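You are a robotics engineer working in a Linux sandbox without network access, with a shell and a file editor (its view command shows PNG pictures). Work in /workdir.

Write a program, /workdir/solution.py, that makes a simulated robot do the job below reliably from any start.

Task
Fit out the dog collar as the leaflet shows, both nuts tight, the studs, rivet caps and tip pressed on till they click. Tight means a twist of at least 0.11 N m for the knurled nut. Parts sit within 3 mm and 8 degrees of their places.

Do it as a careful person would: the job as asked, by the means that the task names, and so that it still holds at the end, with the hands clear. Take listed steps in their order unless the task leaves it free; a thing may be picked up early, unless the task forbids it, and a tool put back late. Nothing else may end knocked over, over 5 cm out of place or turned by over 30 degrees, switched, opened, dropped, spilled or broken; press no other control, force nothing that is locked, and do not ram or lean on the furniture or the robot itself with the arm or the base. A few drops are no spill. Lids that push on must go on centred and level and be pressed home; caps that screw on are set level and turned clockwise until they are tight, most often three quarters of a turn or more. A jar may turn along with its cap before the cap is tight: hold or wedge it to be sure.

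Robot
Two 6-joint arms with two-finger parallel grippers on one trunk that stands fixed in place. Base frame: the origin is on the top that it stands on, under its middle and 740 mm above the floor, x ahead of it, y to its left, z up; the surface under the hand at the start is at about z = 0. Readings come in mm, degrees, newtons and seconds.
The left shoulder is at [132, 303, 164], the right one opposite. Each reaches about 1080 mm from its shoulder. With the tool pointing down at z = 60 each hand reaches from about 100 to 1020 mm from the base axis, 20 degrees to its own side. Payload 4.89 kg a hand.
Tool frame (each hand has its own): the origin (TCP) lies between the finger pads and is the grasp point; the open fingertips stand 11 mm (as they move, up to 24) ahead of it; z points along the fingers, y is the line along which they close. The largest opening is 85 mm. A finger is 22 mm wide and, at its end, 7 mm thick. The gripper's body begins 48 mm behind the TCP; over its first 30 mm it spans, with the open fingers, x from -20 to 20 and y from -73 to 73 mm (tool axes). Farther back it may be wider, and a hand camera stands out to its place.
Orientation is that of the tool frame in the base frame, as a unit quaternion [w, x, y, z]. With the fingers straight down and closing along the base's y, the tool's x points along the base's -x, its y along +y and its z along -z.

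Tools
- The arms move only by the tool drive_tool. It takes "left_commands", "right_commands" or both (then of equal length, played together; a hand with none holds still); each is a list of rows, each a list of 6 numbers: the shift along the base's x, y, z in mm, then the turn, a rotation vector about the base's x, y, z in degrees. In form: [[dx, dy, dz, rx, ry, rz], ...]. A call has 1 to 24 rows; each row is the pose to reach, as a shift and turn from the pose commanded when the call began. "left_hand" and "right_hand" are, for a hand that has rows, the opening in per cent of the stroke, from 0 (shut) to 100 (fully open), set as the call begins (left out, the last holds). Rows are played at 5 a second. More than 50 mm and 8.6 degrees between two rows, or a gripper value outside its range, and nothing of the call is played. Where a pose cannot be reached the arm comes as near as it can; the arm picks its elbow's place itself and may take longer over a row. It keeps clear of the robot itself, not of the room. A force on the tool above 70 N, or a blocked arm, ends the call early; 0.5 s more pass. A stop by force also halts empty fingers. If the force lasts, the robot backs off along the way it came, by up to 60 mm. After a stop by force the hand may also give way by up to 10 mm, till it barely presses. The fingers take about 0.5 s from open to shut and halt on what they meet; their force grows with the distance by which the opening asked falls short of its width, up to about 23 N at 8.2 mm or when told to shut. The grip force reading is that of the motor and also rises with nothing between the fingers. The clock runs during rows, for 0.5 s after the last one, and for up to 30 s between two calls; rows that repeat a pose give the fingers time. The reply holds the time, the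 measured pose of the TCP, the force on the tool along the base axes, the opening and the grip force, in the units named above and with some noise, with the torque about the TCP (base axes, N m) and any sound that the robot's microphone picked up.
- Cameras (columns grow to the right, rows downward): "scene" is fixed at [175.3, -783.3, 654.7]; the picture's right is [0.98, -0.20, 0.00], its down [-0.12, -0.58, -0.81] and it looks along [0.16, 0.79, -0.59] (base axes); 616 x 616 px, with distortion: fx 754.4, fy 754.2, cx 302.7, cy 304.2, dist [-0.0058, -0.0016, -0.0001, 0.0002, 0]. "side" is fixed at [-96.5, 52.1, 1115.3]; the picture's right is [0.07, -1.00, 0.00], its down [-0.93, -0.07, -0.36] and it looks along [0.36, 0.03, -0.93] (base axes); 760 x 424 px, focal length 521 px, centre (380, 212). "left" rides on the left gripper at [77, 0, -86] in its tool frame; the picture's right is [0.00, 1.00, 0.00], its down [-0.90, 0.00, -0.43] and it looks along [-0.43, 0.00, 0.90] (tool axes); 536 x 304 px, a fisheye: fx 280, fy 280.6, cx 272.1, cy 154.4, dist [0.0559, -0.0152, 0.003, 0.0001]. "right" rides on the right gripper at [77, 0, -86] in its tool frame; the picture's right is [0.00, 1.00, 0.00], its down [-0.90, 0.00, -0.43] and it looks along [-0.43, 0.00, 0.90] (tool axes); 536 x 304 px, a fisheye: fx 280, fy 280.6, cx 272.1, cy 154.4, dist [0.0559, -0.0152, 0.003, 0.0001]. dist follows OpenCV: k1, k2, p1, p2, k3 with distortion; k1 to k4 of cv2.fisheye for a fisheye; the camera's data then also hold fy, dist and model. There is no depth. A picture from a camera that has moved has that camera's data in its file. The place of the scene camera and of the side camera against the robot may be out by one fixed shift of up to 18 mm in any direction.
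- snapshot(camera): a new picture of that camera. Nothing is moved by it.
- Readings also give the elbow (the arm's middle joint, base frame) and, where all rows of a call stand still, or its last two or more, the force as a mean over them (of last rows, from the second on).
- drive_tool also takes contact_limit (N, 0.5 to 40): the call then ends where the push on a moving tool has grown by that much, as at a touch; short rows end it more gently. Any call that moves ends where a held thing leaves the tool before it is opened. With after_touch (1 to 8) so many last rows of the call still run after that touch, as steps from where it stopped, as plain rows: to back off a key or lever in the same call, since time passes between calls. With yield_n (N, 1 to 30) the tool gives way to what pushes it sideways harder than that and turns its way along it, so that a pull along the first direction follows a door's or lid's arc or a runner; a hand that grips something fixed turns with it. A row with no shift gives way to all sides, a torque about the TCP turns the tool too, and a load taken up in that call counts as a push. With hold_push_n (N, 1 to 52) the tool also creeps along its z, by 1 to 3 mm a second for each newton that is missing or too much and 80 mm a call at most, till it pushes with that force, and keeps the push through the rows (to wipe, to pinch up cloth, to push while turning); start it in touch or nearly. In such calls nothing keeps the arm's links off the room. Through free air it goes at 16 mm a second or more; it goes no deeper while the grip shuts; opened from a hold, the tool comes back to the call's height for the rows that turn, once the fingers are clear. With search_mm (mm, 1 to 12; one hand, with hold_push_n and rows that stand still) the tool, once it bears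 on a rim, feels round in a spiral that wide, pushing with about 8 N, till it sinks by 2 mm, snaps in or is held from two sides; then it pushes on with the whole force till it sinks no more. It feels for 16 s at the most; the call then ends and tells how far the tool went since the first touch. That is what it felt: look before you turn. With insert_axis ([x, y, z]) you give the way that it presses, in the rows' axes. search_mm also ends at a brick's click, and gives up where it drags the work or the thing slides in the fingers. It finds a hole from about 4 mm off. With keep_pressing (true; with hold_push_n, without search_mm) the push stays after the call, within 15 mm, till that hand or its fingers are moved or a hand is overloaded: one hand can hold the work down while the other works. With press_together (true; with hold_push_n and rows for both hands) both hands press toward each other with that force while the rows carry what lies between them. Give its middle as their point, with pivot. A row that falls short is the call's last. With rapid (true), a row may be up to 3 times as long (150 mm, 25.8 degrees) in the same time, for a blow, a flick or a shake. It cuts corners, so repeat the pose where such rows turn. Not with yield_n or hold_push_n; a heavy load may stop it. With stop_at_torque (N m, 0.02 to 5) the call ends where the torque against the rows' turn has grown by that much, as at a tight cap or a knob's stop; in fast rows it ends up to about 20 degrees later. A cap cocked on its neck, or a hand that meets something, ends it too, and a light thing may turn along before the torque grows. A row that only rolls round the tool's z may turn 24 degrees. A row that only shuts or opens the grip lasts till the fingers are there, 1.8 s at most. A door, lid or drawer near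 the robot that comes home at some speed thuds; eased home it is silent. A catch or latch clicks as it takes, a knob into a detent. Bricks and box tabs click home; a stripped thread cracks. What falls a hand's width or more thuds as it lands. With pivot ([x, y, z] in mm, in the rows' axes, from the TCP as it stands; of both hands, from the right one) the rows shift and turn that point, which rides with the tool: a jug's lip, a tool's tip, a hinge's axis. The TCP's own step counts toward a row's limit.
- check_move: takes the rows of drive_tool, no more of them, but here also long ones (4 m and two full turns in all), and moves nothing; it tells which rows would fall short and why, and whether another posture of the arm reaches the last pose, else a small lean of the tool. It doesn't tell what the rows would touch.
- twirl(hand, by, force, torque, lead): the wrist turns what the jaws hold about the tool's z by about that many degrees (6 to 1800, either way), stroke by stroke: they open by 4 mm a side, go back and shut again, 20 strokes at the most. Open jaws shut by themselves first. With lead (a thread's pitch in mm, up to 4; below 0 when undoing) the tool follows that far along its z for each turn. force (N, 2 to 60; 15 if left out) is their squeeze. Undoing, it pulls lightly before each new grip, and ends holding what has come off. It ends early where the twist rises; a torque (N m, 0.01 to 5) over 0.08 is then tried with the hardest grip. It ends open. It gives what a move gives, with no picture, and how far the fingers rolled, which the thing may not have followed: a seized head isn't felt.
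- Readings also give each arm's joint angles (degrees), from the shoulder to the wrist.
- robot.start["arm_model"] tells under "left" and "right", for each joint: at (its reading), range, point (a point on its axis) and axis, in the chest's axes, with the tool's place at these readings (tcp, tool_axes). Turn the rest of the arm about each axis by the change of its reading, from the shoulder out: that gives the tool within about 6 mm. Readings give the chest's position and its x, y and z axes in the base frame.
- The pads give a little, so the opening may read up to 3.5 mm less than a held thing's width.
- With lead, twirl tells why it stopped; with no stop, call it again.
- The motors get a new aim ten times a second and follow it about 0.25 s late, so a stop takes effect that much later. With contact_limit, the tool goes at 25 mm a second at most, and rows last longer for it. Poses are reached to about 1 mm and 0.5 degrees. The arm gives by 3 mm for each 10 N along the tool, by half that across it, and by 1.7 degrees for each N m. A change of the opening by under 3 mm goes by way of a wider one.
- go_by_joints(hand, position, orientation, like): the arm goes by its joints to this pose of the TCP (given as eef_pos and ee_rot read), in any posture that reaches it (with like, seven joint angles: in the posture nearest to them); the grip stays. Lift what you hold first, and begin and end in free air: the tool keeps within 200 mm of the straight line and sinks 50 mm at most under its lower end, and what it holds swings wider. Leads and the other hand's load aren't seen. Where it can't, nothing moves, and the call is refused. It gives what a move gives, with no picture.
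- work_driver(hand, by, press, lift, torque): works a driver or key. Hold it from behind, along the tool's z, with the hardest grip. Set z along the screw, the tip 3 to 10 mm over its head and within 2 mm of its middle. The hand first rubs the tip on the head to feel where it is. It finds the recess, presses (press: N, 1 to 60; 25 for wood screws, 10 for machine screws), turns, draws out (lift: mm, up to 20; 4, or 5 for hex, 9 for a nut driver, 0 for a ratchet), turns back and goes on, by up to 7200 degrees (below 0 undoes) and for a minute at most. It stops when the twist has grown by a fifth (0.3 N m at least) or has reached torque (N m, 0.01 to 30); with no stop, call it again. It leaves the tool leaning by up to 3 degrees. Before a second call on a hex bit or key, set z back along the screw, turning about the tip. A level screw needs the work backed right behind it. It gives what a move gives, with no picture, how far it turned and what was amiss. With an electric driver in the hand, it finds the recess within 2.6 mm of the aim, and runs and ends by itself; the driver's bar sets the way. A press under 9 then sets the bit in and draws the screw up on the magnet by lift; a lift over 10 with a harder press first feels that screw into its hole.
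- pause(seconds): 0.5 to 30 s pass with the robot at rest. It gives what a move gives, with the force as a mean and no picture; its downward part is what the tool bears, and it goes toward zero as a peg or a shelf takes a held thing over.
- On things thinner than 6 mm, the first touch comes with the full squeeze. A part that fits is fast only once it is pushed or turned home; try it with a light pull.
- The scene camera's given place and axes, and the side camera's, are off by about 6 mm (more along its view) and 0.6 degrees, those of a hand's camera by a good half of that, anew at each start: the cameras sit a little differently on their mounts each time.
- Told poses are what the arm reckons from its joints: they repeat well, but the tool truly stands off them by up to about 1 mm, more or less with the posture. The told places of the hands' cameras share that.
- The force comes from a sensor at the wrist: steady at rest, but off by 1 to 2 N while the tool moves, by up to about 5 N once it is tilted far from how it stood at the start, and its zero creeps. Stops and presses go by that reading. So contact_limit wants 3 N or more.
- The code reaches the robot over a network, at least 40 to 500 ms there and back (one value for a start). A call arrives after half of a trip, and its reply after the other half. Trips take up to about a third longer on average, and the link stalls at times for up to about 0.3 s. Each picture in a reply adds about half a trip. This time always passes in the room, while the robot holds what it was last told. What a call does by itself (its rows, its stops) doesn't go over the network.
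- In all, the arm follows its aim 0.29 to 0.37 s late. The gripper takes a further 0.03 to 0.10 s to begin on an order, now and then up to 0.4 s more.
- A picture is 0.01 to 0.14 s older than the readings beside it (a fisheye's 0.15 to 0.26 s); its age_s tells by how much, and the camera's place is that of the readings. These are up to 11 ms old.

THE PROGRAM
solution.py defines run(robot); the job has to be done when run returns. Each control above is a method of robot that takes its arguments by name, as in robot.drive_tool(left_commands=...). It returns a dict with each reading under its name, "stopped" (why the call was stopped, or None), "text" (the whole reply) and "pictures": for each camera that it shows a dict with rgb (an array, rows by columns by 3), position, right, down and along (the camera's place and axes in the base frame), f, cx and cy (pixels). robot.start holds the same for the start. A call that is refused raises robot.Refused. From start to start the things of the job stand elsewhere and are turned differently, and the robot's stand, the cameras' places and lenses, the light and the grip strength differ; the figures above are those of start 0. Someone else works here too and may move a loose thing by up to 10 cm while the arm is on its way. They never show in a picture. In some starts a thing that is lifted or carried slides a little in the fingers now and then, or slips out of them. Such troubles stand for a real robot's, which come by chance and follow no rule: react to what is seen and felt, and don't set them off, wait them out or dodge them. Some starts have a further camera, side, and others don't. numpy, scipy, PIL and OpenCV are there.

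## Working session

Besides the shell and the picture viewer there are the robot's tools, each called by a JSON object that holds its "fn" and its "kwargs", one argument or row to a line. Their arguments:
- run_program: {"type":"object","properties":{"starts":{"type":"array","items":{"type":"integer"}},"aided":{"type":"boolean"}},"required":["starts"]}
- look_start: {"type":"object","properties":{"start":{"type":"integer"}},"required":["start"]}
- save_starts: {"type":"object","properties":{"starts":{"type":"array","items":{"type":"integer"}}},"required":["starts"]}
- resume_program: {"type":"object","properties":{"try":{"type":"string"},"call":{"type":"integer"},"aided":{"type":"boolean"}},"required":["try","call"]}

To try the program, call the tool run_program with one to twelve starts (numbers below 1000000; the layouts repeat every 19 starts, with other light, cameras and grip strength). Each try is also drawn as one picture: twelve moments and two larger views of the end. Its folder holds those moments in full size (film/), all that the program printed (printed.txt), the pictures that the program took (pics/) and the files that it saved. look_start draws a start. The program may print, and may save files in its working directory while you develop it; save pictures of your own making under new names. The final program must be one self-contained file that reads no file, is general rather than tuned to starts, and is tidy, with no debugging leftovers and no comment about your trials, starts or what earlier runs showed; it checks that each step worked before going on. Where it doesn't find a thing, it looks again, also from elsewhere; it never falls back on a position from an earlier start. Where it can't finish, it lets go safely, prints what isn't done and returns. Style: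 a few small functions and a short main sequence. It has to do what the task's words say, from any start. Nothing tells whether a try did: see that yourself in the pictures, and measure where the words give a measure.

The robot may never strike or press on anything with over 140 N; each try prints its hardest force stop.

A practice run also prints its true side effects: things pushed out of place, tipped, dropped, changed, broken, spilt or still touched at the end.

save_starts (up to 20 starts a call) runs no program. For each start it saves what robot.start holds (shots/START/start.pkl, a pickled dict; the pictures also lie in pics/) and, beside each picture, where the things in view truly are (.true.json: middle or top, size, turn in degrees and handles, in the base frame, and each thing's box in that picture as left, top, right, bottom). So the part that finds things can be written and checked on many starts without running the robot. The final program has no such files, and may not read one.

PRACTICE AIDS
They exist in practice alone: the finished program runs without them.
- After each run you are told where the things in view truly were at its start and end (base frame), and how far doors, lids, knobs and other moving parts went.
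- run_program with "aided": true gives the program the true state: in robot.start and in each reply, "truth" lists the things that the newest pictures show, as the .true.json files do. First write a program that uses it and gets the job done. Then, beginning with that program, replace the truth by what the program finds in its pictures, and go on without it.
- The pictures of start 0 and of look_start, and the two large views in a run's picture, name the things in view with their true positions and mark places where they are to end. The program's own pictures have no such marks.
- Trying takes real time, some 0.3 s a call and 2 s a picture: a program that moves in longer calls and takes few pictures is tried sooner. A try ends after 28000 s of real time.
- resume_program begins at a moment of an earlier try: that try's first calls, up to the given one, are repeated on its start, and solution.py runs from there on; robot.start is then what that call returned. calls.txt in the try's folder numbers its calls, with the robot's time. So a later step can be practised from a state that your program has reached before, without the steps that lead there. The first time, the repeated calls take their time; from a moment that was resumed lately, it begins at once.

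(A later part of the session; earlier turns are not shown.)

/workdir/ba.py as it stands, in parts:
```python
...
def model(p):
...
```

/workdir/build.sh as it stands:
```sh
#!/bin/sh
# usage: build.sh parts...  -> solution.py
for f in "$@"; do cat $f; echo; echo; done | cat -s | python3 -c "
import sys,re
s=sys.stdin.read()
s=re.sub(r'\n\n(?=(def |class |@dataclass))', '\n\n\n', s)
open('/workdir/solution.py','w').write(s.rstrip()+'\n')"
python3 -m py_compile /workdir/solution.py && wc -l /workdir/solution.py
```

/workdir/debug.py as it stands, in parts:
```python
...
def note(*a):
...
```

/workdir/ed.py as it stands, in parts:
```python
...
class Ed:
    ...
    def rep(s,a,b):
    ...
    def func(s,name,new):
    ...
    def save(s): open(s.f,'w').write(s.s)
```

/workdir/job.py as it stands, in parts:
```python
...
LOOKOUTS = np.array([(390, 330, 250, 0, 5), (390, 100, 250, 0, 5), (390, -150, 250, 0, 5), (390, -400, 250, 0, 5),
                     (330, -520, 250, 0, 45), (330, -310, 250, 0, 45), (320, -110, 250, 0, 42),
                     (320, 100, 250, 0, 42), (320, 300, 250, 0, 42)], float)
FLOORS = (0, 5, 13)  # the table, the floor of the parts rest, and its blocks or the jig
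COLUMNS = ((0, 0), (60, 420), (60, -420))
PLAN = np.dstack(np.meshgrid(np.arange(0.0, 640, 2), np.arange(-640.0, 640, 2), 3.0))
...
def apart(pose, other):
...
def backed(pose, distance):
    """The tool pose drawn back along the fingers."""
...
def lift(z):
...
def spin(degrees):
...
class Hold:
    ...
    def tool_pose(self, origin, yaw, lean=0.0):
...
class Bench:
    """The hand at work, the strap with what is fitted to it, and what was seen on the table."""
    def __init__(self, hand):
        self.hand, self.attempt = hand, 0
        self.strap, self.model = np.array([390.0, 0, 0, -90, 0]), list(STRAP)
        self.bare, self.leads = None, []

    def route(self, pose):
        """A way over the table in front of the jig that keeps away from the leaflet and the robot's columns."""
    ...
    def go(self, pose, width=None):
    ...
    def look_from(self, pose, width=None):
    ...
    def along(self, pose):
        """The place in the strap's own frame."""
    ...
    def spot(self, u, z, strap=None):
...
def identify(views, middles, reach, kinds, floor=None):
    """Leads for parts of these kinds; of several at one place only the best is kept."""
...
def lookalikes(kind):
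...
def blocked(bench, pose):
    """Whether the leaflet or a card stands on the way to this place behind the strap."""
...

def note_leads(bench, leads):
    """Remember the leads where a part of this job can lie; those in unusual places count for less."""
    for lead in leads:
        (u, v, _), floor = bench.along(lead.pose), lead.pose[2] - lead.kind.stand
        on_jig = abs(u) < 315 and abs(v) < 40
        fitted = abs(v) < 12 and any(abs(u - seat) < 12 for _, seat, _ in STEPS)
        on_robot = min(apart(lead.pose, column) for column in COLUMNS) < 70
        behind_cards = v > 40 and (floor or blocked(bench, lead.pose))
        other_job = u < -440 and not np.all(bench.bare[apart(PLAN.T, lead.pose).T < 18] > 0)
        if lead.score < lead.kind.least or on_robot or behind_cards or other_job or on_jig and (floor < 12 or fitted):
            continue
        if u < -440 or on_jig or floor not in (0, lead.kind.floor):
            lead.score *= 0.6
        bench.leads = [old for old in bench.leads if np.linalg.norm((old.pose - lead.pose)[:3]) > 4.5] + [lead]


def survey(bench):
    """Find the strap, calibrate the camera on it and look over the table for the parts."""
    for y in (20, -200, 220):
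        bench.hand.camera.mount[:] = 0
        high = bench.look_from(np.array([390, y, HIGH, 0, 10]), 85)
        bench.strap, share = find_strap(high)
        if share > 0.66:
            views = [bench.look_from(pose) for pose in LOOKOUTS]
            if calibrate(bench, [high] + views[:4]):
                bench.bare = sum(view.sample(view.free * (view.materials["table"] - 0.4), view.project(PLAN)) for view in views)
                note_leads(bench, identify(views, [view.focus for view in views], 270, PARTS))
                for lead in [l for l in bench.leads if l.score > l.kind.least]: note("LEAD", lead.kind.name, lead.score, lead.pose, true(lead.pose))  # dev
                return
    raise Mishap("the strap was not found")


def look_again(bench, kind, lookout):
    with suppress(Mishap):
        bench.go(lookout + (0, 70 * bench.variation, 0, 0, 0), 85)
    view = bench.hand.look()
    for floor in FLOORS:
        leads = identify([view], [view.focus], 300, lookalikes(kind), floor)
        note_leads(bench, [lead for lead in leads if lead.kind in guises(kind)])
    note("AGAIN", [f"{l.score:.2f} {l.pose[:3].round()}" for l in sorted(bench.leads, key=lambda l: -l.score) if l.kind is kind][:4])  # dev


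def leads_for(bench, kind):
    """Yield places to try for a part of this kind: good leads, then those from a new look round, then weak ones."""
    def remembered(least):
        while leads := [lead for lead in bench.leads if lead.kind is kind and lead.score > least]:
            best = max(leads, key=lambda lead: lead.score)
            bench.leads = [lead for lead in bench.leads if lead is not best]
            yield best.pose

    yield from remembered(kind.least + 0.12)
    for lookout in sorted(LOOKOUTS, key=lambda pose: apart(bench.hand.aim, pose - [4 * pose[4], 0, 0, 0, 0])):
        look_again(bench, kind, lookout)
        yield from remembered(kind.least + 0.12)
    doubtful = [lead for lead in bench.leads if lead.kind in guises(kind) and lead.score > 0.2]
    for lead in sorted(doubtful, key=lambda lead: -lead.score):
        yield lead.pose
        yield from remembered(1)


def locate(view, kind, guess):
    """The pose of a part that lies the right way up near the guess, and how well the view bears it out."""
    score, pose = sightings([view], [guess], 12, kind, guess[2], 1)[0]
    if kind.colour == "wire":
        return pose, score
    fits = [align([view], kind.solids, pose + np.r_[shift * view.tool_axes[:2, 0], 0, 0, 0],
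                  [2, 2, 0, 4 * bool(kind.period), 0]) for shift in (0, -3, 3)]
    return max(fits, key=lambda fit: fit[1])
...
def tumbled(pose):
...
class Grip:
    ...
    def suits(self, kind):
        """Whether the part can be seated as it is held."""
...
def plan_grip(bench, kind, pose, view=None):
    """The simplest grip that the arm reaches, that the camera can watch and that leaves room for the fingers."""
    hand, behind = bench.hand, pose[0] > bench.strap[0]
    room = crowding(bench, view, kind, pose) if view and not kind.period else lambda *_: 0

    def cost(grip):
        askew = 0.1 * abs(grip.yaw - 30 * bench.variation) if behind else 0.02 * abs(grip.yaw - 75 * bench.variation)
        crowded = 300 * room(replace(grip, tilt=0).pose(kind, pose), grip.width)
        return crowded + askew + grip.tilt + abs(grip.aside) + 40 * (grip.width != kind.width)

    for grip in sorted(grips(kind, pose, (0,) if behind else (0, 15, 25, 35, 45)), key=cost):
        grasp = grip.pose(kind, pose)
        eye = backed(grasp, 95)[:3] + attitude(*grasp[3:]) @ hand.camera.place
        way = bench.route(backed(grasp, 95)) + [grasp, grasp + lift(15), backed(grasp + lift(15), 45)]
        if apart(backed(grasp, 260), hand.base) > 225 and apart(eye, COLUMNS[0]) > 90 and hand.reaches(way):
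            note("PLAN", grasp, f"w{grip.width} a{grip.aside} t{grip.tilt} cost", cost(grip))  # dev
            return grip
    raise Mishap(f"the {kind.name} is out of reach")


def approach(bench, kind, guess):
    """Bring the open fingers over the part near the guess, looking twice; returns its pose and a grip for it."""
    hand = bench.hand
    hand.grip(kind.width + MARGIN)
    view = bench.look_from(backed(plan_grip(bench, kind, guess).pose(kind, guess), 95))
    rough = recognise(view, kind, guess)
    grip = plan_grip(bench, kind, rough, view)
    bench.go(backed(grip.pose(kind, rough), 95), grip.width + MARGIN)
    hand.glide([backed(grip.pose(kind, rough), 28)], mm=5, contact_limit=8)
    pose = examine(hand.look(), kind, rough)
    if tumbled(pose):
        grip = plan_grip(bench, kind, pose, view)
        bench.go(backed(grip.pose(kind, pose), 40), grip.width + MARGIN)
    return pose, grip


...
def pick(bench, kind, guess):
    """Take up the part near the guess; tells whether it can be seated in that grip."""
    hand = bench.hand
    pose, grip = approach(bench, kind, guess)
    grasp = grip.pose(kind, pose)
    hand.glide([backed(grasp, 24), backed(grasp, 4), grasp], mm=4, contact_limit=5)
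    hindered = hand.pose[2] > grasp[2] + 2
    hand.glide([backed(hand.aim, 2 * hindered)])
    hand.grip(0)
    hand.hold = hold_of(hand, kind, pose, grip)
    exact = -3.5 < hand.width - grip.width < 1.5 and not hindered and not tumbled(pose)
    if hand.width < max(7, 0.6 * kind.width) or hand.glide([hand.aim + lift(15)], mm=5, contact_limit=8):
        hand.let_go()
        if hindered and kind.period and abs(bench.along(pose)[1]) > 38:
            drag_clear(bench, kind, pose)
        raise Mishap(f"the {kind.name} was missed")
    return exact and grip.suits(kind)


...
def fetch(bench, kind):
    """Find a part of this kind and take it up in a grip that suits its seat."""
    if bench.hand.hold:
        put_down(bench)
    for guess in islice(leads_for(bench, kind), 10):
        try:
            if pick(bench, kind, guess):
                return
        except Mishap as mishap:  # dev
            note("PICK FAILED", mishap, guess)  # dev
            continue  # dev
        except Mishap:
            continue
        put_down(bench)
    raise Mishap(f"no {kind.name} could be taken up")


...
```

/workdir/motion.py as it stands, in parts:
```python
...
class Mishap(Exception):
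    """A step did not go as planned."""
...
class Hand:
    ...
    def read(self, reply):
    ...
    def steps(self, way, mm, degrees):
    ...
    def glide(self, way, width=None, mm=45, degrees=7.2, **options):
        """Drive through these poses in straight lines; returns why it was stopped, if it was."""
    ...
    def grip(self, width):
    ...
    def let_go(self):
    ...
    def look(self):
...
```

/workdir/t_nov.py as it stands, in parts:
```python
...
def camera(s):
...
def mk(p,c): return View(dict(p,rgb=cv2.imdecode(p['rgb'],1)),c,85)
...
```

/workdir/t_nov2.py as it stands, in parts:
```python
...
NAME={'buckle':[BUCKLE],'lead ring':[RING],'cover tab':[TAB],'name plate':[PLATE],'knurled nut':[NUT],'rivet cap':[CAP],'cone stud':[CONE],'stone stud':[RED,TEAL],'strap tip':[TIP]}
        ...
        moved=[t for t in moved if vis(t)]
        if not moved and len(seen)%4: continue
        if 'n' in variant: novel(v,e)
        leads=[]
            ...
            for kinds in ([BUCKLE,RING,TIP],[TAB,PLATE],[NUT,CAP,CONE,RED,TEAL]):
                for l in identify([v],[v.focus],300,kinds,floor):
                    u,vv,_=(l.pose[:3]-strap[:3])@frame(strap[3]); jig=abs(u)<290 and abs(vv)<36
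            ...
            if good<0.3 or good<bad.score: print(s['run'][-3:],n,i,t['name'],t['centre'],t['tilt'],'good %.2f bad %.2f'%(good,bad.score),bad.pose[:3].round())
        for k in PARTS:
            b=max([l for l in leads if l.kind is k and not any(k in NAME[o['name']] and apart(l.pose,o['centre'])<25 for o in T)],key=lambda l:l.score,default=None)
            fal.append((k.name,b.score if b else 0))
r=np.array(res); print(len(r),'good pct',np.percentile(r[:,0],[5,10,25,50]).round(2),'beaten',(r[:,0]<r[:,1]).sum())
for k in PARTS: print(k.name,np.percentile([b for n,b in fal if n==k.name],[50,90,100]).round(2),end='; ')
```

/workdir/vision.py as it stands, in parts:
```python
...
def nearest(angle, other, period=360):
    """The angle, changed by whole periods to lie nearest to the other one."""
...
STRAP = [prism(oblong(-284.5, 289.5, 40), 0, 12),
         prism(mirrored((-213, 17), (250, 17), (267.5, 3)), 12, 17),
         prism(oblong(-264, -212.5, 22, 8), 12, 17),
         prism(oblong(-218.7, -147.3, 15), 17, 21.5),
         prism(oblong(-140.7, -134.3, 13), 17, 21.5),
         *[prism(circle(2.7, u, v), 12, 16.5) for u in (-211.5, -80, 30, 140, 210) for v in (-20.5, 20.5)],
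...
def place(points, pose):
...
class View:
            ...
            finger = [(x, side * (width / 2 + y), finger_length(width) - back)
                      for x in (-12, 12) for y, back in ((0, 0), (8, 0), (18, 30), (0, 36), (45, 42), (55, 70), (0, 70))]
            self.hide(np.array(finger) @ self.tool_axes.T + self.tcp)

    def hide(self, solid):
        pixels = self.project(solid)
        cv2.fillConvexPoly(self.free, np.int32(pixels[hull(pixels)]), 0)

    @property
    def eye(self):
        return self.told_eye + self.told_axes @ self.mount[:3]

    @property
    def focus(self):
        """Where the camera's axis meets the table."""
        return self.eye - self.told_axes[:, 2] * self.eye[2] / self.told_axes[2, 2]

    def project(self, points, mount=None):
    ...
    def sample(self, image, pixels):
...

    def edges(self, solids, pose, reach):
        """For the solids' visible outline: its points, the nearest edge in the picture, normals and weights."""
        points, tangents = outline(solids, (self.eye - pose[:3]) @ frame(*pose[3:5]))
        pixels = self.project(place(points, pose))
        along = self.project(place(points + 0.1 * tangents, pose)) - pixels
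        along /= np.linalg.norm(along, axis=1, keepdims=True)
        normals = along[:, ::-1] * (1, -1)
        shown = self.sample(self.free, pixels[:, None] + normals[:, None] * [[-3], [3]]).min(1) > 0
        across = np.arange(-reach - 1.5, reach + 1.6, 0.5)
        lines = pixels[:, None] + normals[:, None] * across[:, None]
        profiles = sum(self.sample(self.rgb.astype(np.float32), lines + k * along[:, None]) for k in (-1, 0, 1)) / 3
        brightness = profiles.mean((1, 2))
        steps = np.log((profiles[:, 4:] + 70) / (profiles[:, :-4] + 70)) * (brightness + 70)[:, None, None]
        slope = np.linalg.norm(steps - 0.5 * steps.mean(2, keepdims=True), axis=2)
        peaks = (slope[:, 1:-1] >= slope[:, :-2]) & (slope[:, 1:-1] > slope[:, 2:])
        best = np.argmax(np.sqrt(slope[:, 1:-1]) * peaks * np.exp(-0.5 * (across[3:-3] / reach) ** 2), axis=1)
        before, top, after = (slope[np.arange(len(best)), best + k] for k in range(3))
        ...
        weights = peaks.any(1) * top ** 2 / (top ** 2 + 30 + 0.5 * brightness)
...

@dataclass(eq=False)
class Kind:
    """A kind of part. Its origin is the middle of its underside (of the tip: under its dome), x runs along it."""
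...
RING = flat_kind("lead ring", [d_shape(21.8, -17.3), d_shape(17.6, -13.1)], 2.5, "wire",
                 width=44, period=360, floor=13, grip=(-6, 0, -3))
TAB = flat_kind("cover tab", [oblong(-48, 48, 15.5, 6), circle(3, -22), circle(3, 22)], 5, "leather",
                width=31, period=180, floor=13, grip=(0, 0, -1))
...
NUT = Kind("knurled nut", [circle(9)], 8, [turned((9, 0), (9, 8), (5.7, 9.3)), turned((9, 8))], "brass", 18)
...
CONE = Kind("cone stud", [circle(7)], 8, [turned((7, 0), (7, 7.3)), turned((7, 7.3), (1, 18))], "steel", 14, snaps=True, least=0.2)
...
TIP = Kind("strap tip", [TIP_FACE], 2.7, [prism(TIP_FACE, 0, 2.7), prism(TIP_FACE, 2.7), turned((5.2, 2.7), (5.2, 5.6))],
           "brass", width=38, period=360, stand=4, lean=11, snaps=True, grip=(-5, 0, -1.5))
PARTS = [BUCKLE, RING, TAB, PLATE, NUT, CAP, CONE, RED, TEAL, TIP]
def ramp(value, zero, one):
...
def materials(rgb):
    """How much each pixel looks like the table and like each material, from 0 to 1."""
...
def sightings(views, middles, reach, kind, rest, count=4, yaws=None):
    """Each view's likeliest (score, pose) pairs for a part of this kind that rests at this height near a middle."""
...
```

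```bash
cd /workdir && kill -- -$(cat /tmp/bash_jobs.1000/03f7524858c4/pid); python3 - <<'E'
s=open('t_nov2.py').read()
s=s.replace("if not moved and len(seen)%4: continue","if not moved: continue")
s=s.replace("                for l in identify(","                if not any(NAME[t['name']][0] in kinds for t in moved): continue\n                for l in identify(")
s=s.replace("        for k in PARTS:\n            b=","        for k in {l.kind for l in leads}:\n            b=")
s=s.replace("np.percentile([b for n,b in fal if n==k.name],","np.percentile([b for n,b in fal if n==k.name] or [0],")
s=s.replace("        if 'n' in variant","        key=(s['run'],str([t['centre'][:2] for t in moved])); cnt[key]=cnt.get(key,0)+1\n        if cnt[key]>2: continue\n        if 'n' in variant").replace("res=[];","cnt={}; res=[];")
open('t_nov2.py','w').write(s)
E
export OMP_NUM_THREADS=1 OPENBLAS_NUM_THREADS=1; (time timeout 540 python3 -u t_nov2.py nmt > v/nmt.txt 2>&1) 2>&1 | grep real & timeout 540 python3 -u t_nov2.py x > v/x.txt 2>&1; wait; tail -2 v/x.txt; echo; cat v/nmt.txt
```

```text
real	9m0.027s
167 1329 6 cone stud [348.0, -38.0, 9.0] 0 good 0.22 bad 0.31 [ 8. 41.  0.]
167 1329 6 stone stud [395.0, -74.0, 24.0] 0 good 0.29 bad 0.13 [ 101. -381.    5.]

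132 950 7 strap tip [233.0, -3.0, 5.0] 11 good 0.00 bad 0.25 [171. 377.   4.]
134 472 0 lead ring [340.0, 178.0, 23.0] 6 good 0.28 bad 0.13 [341. 145.  21.]
134 472 0 knurled nut [347.0, 255.0, 35.0] 6 good 0.00 bad 0.00 [0. 0. 0.]
134 474 7 lead ring [340.0, 178.0, 23.0] 6 good 0.28 bad 0.12 [339. 147.  13.]
134 474 7 rivet cap [336.0, 52.0, 29.0] 6 good 0.27 bad 0.17 [327. 121.  13.]
134 476 1 buckle [347.0, 289.0, 22.0] 6 good 0.27 bad 0.00 [0. 0. 0.]
134 476 1 cover tab [344.0, 233.0, 28.0] 6 good 0.29 bad 0.31 [338. 111.  21.]
134 476 1 rivet cap [336.0, 52.0, 29.0] 6 good 0.30 bad 0.00 [0. 0. 0.]
134 478 6 rivet cap [333.0, -12.0, 29.0] 6 good 0.26 bad 0.18 [340. -94.  21.]
134 478 6 strap tip [325.0, -204.0, 27.0] 13 good 0.19 bad 0.18 [157. 148.   4.]
134 480 2 rivet cap [336.0, 52.0, 29.0] 6 good 0.29 bad 0.18 [ 318. -115.   13.]
134 484 3 strap tip [325.0, -204.0, 27.0] 13 good 0.11 bad 0.17 [ 320. -162.   17.]
148 276 7 knurled nut [343.0, 154.0, 5.0] 180 good 0.00 bad 0.14 [291. 373.   0.]
148 276 7 rivet cap [188.0, 83.0, 6.0] 90 good 0.30 bad 0.09 [386.  79.  13.]
148 276 7 cone stud [133.0, -135.0, 5.0] 119 good 0.39 bad 0.68 [343. 154.   0.]
163 812 6 rivet cap [399.0, -83.0, 23.0] 90 good 0.16 bad 0.25 [ 184. -144.    0.]
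163 814 1 rivet cap [399.0, -83.0, 23.0] 90 good 0.29 bad 0.00 [0. 0. 0.]
163 1100 6 rivet cap [398.0, -84.0, 23.0] 90 good 0.16 bad 0.25 [ 184. -145.    0.]
163 1883 1 rivet cap [403.0, -79.0, 23.0] 90 good 0.28 bad 0.00 [0. 0. 0.]
163 2028 6 rivet cap [403.0, -80.0, 23.0] 90 good 0.16 bad 0.24 [ 185. -144.    0.]
163 2028 6 stone stud [404.0, -94.0, 24.0] 0 good 0.11 bad 0.13 [ 197. -153.   13.]
164 235 6 name plate [185.0, 23.0, 6.0] 21 good 0.23 bad 0.12 [-39. -31.   0.]
164 404 6 name plate [185.0, 23.0, 6.0] 20 good 0.28 bad 0.11 [253.  49.  13.]
164 406 7 name plate [185.0, 23.0, 6.0] 20 good 0.00 bad 0.15 [253.  54.   5.]
164 410 1 knurled nut [399.0, 126.0, 29.0] 91 good 0.16 bad 0.00 [0. 0. 0.]
164 418 0 knurled nut [399.0, 126.0, 29.0] 91 good 0.00 bad 0.17 [399. 239.  21.]
164 474 7 name plate [180.0, 21.0, 4.0] 12 good 0.26 bad 0.15 [255.  57.   5.]
164 474 7 knurled nut [399.0, 126.0, 29.0] 91 good 0.00 bad 0.27 [144. -53.   0.]
164 687 1 knurled nut [402.0, 125.0, 26.0] 90 good 0.19 bad 0.00 [0. 0. 0.]
164 691 7 knurled nut [402.0, 125.0, 26.0] 90 good 0.00 bad 0.29 [144. -54.   0.]
164 695 0 knurled nut [402.0, 125.0, 26.0] 90 good 0.00 bad 0.14 [299.  47.   0.]
164 983 1 knurled nut [393.0, 123.0, 26.0] 90 good 0.00 bad 0.00 [0. 0. 0.]
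164 983 1 stone stud [365.0, 70.0, 19.0] 90 good 0.28 bad 0.15 [403. 246.  13.]
164 985 6 rivet cap [396.0, -29.0, 25.0] 0 good 0.28 bad 0.16 [230.  20.  13.]
164 991 7 knurled nut [393.0, 123.0, 26.0] 90 good 0.00 bad 0.29 [143. -53.   0.]
164 991 7 stone stud [365.0, 70.0, 19.0] 90 good 0.28 bad 0.11 [134. -61.   5.]
164 993 0 knurled nut [393.0, 123.0, 26.0] 90 good 0.00 bad 0.14 [229.  26.  13.]
164 1091 7 knurled nut [392.0, 123.0, 26.0] 90 good 0.00 bad 0.29 [ 168. -118.    0.]
167 1325 2 cone stud [348.0, -38.0, 9.0] 0 good 0.21 bad 0.52 [ 304. -230.    0.]
167 1327 1 cone stud [348.0, -38.0, 9.0] 0 good 0.25 bad 0.25 [ 308. -219.   13.]
167 1329 6 cone stud [348.0, -38.0, 9.0] 0 good 0.22 bad 0.24 [ 299. -111.    0.]
167 1329 6 stone stud [395.0, -74.0, 24.0] 0 good 0.25 bad 0.08 [ 2. -5.  0.]
```

```bash
cd /workdir && cat ed.py && python3 - <<'E'
from ed import Ed
v=Ed('vision.py')
v.rep('''    def edges(self, solids, pose, reach):''','''    def keep_changes(self, earlier):
        """Leave only what has changed since an earlier view from nearly the same place."""
        pixels = np.indices(self.free.shape[::-1]).T
        slant = (pixels - self.middle) / self.focal
        angle = np.linalg.norm(slant, axis=2, keepdims=True)
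        points = self.eye + 400 * np.dstack([slant * np.sinc(angle / np.pi), np.cos(angle)]) @ self.told_axes.T
        before = self.sample(earlier.rgb, pixels + earlier.project(points) - self.project(points))
        step = np.subtract(*(np.log(cv2.GaussianBlur(np.float32(rgb), (0, 0), 1) + 25) for rgb in (self.rgb, before)))
        step -= np.median(step, (0, 1))
        changed = ramp(np.linalg.norm(step - 0.5 * step.mean(2, keepdims=True), axis=2), 0.06, 0.14)
        changed *= cv2.erode(self.free, np.ones((9, 9)))
        self.free &= cv2.dilate(np.uint8(cv2.erode(changed, np.ones((2, 2))) > 0.5), np.ones((25, 25)))
        table = self.materials["table"]
        self.materials = {name: np.maximum(like, 0.4 * (1 - table)) * changed for name, like in self.materials.items()}
        self.materials["table"] = np.maximum(table, 1 - changed)

    def edges(self, solids, pose, reach):''')
v.save()
j=Ed('job.py')
j.rep('''FLOORS = (0, 5, 13)  # the table, the floor of the parts rest, and its blocks or the jig
''','''# Heights that a part may lie at, and how far from the strap's middle line:
# the table, the floor of the parts rest, its blocks or the jig, the strap.
FLOORS = {0: (34, np.inf), 5: (34, np.inf), 13: (14, np.inf), 19: (0, 26)}
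''')
j.rep('''        self.bare, self.leads = None, []
''','''        self.surveyed, self.bare, self.leads = [], None, []
''')
j.rep('''    @property
    def variation(self):''','''    def unfitted(self, view):
        """The view without the small parts that are fitted, so that none is taken for a loose one."""
        for solid in self.model[len(STRAP):]:
            if np.ptp(solid, axis=0).max() < 20:
                view.hide(place(solid, self.strap))
        return view

    @property
    def variation(self):''')
j.func('note_leads','''def remember(bench, lead):
    """Keep a lead, unless there is a better one of its kind at that place."""
    same = [old for old in bench.leads if old.kind is lead.kind and np.linalg.norm((old.pose - lead.pose)[:3]) < 4.9]
    bench.leads = [old for old in bench.leads if old not in same] + [max(same + [lead], key=lambda lead: lead.score)]


def note_parts(bench, views, kinds):
    """Remember the parts that the views show where this job's parts are laid out."""
    for lead in identify(views, [view.focus for view in views], 270, kinds):
        u, v, _ = bench.along(lead.pose)
        on_robot = min(apart(lead.pose, column) for column in COLUMNS) < 70
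        behind_cards = v > 40 and (lead.kind.floor or blocked(bench, lead.pose))
        on_jig, other_job = abs(u) < 315 and abs(v) < 40, u < -440
        if lead.score > lead.kind.least and not (on_robot or behind_cards or on_jig or other_job):
            remember(bench, lead)


def bare_table(view):
    """For each place of the plan, a value over 0 if the view shows bare table there."""
    return view.sample(view.free * (view.materials["table"] - 0.4), view.project(PLAN))''')
j.rep('''                bench.bare = sum(view.sample(view.free * (view.materials["table"] - 0.4), view.project(PLAN)) for view in views)
                note_leads(bench, identify(views, [view.focus for view in views], 270, PARTS))
''','''                bench.surveyed, bench.bare = list(zip(LOOKOUTS, views)), sum(map(bare_table, views))
                note_parts(bench, views, PARTS)
''')
j.func('look_again','''def note_changes(bench, kind, view, earlier):
    """Remember where a part of this kind may have come to lie since the survey; odd heights count for less."""
    view.keep_changes(earlier)
    for floor, (inner, outer) in FLOORS.items():
        for score, pose in sightings([view], [view.focus], 300, kind, floor + kind.stand, 3):
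            u, v, _ = bench.along(pose)
            was_bare = np.all(bench.bare[apart(PLAN.T, pose).T < 8] > 0)
            if score > 0.12 and inner <= np.hypot(max(abs(u) - 250, 0), v) < outer:
                remember(bench, Lead(score * (0.4 if floor and was_bare else 1), kind, pose))
    note("AGAIN", [f"{l.score:.2f} {l.pose[:3].round()}" for l in sorted(bench.leads, key=lambda l: -l.score) if l.kind is kind][:4])  # dev''')
j.func('leads_for','''def leads_for(bench, kind):
    """Yield places to try for a part: known ones, then those where something has changed, then those of a new survey."""
    def remembered(least):
        while leads := [lead for lead in bench.leads if lead.kind is kind and lead.score > least]:
            best = max(leads, key=lambda lead: lead.score)
            bench.leads.remove(best)
            yield best.pose

    def look_round(shift):
        for lookout, earlier in sorted(bench.surveyed, key=lambda pair: apart(bench.hand.aim, pair[1].focus)):
            with suppress(Mishap):
                bench.go(lookout + (0, shift, 0, 0, 0), 85)
            view = bench.unfitted(bench.hand.look())
            if shift:
                note_parts(bench, [view], lookalikes(kind))
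            elif apart(view.eye, earlier.eye) < 6:
                fresh = bare_table(view)
                note_changes(bench, kind, view, earlier)
                bench.bare = np.where(fresh > 0.3, np.maximum(fresh, bench.bare), bench.bare)
            yield from remembered(kind.least + 0.12)
        yield from islice(remembered(0), 8)

    yield from remembered(kind.least + 0.12)
    yield from look_round(0)
    yield from look_round(70 * bench.variation or -35)''')
j.rep('''@dataclass
class Lead:''','''@dataclass(eq=False)
class Lead:''')
j.rep('''    view = bench.look_from(backed(plan_grip(bench, kind, guess).pose(kind, guess), 95))
''','''    view = bench.look_from(backed(plan_grip(bench, kind, guess).pose(kind, guess), 95))
    bench.unfitted(view)
''')
j.rep('''        way = bench.route(backed(grasp, 95)) + [grasp, grasp + lift(15), backed(grasp + lift(15), 45)]''',
'''        way = bench.route(backed(grasp, 95)) + [backed(grasp, -12), grasp + lift(15), backed(grasp + lift(15), 45)]''')
j.rep('''    hand.glide([backed(grasp, 24), backed(grasp, 4), grasp], mm=4, contact_limit=5)
    hindered = hand.pose[2] > grasp[2] + 2
    hand.glide([backed(hand.aim, 2 * hindered)])
    hand.grip(0)
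''','''    touched = hand.glide([backed(grasp, 24), backed(grasp, 4), grasp], mm=4, contact_limit=5)
    hindered = hand.pose[2] > grasp[2] + 2
    if hindered and not touched:
        raise Mishap("the arm fell short")
    hand.glide([backed(hand.aim, 2 * hindered)])
    hand.grip(grip.width - 14 if kind.period else 0)
''')
j.rep('''    exact = -3.5 < hand.width - grip.width < 1.5 and not hindered and not tumbled(pose)
    if hand.width < max(7, 0.6 * kind.width) or''','''    exact = -3.5 < hand.width - grip.width < 1.5 and not hindered and not tumbled(pose)
    if hand.width < (grip.width - 10 if kind.period else 7) or''')
j.rep('''    return exact and grip.suits(kind)''','''    return exact and grip.suits(kind) and pose[2] - kind.stand in (0, kind.floor)''')
j.rep("islice(leads_for(bench, kind), 10)","islice(leads_for(bench, kind), 16)")
j.save()
E
grep -n "note_leads\|look_again\|FLOORS" job.py
```

```text
import re
class Ed:
    def __init__(s,f): s.f=f; s.s=open(f).read()
    def rep(s,a,b):
        assert a in s.s,a
        s.s=s.s.replace(a,b)
    def func(s,name,new):
        m=re.search(r'^def '+name+r'\(.*?(?=^\n\n(def |class |@)|\Z)',s.s,re.S|re.M); assert m,name
        s.s=s.s[:m.start()]+new.strip('\n')+'\n'+s.s[m.end():]
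    def save(s): open(s.f,'w').write(s.s)
9:FLOORS = {0: (34, np.inf), 5: (34, np.inf), 13: (14, np.inf), 19: (0, 26)}
208:    for floor, (inner, outer) in FLOORS.items():
```

```bash
cd /workdir && cat > drops.py <<'E'
_aim = aim_at_seat
_rng = None
_done = set()
def aim_at_seat(bench, u, z):
    global _rng
    hand = bench.hand; hold, kind = hand.hold, hand.hold.kind
    if _rng is None: _rng = np.random.default_rng(int(abs(bench.strap[0] * 1e5)))
    if u not in _done and (_done.add(u) or _rng.random() < 0.4):
        yaw = nearest(bench.strap[3] - hold.turn, 0) if kind.period else 135 if kind is NUT else 90
        end = hold.tool_pose(bench.spot(u, 42), yaw)
        way = [p for p in hand.steps(bench.route(end), 30, 7.2) if apart(p, end) > 14]
        k = _rng.integers(min(2, len(way) - 1), len(way))
        if not kind.period and _rng.random() < 0.3: way[k] = way[k] + (0, 0, 6, 0, _rng.uniform(25, 45) - way[k][4])
        hand.glide(way[:k + 1]); hand.let_go(); hand.glide([hand.aim])
        raise Mishap("slipped on purpose")
    return _aim(bench, u, z)
def tighten(hand):
    return bool(hand.glide([hand.aim - spin(170)], degrees=23)) or True
ATTEMPTS = 4
E
./build.sh vision.py motion.py job.py drops.py debug.py
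python3 - <<'E'
import time,sys
sys.argv=['x','n']
exec(open('/workdir/t_nov.py').read().split("if __name__")[0]); exec(open('motion.py').read()); exec(open('job.py').read())
def note(*a): print(*a)
s=[s for s in S if s['run'].endswith('167')][-1]; c=camera(s)
class H: pass
b=Bench(H()); b.strap=np.array(s['strap']); refs=[mk(p,c) for p,_ in s['ref']]; b.bare=sum(map(bare_table,refs))
note_parts(b,refs,PARTS); print([(l.kind.name,round(l.score,2)) for l in b.leads]); b.leads=[]
for n,i,p,T in s['pairs']:
    if n in(1325,1327,1329):
        t=time.time(); note_changes(b,CONE,mk(p,c),refs[i]); print(time.time()-t)
for k in (RING,TAB,TIP):
    t=time.time(); note_changes(b,k,mk(p,c),refs[i]); print(time.time()-t)
E
```

```text
1162 /workdir/solution.py
[('name plate', np.float32(0.95)), ('knurled nut', np.float32(0.9)), ('lead ring', np.float32(0.89)), ('strap tip', np.float32(0.85)), ('teal stud', np.float32(0.84)), ('cover tab', np.float32(0.84)), ('teal stud', np.float32(0.82)), ('rivet cap', np.float32(0.8)), ('rivet cap', np.float32(0.77)), ('knurled nut', np.float32(0.76)), ('buckle', np.float32(0.75)), ('red stud', np.float32(0.75)), ('red stud', np.float32(0.74)), ('cone stud', np.float32(0.41)), ('cone stud', np.float32(0.34)), ('name plate', np.float32(0.3))]
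AGAIN ['0.60 [ 304. -230.    0.]', '0.28 [395. -89.  19.]', '0.27 [348. -38.   0.]', '0.26 [397.  61.  19.]']
0.34300827980041504
AGAIN ['0.60 [ 304. -230.    0.]', '0.30 [347. -38.   0.]', '0.28 [394. -87.  19.]', '0.27 [ 304. -219.   13.]']
0.3465707302093506
AGAIN ['0.60 [ 304. -230.    0.]', '0.30 [347. -38.   0.]', '0.28 [394. -87.  19.]', '0.27 [ 304. -219.   13.]']
0.2997245788574219
AGAIN ['0.23 [395.  92.  19.]', '0.15 [410.  87.  13.]', '0.14 [410.  93.  19.]', '0.14 [381.  87.  13.]']
2.6583197116851807
AGAIN ['0.17 [392.  57.  19.]', '0.16 [392.  29.  19.]', '0.13 [394.  72.  19.]']
2.798604726791382
AGAIN ['0.15 [395.  64.  23.]', '0.14 [393.  47.  23.]', '0.13 [384.  97.  23.]']
3.0243916511535645
```

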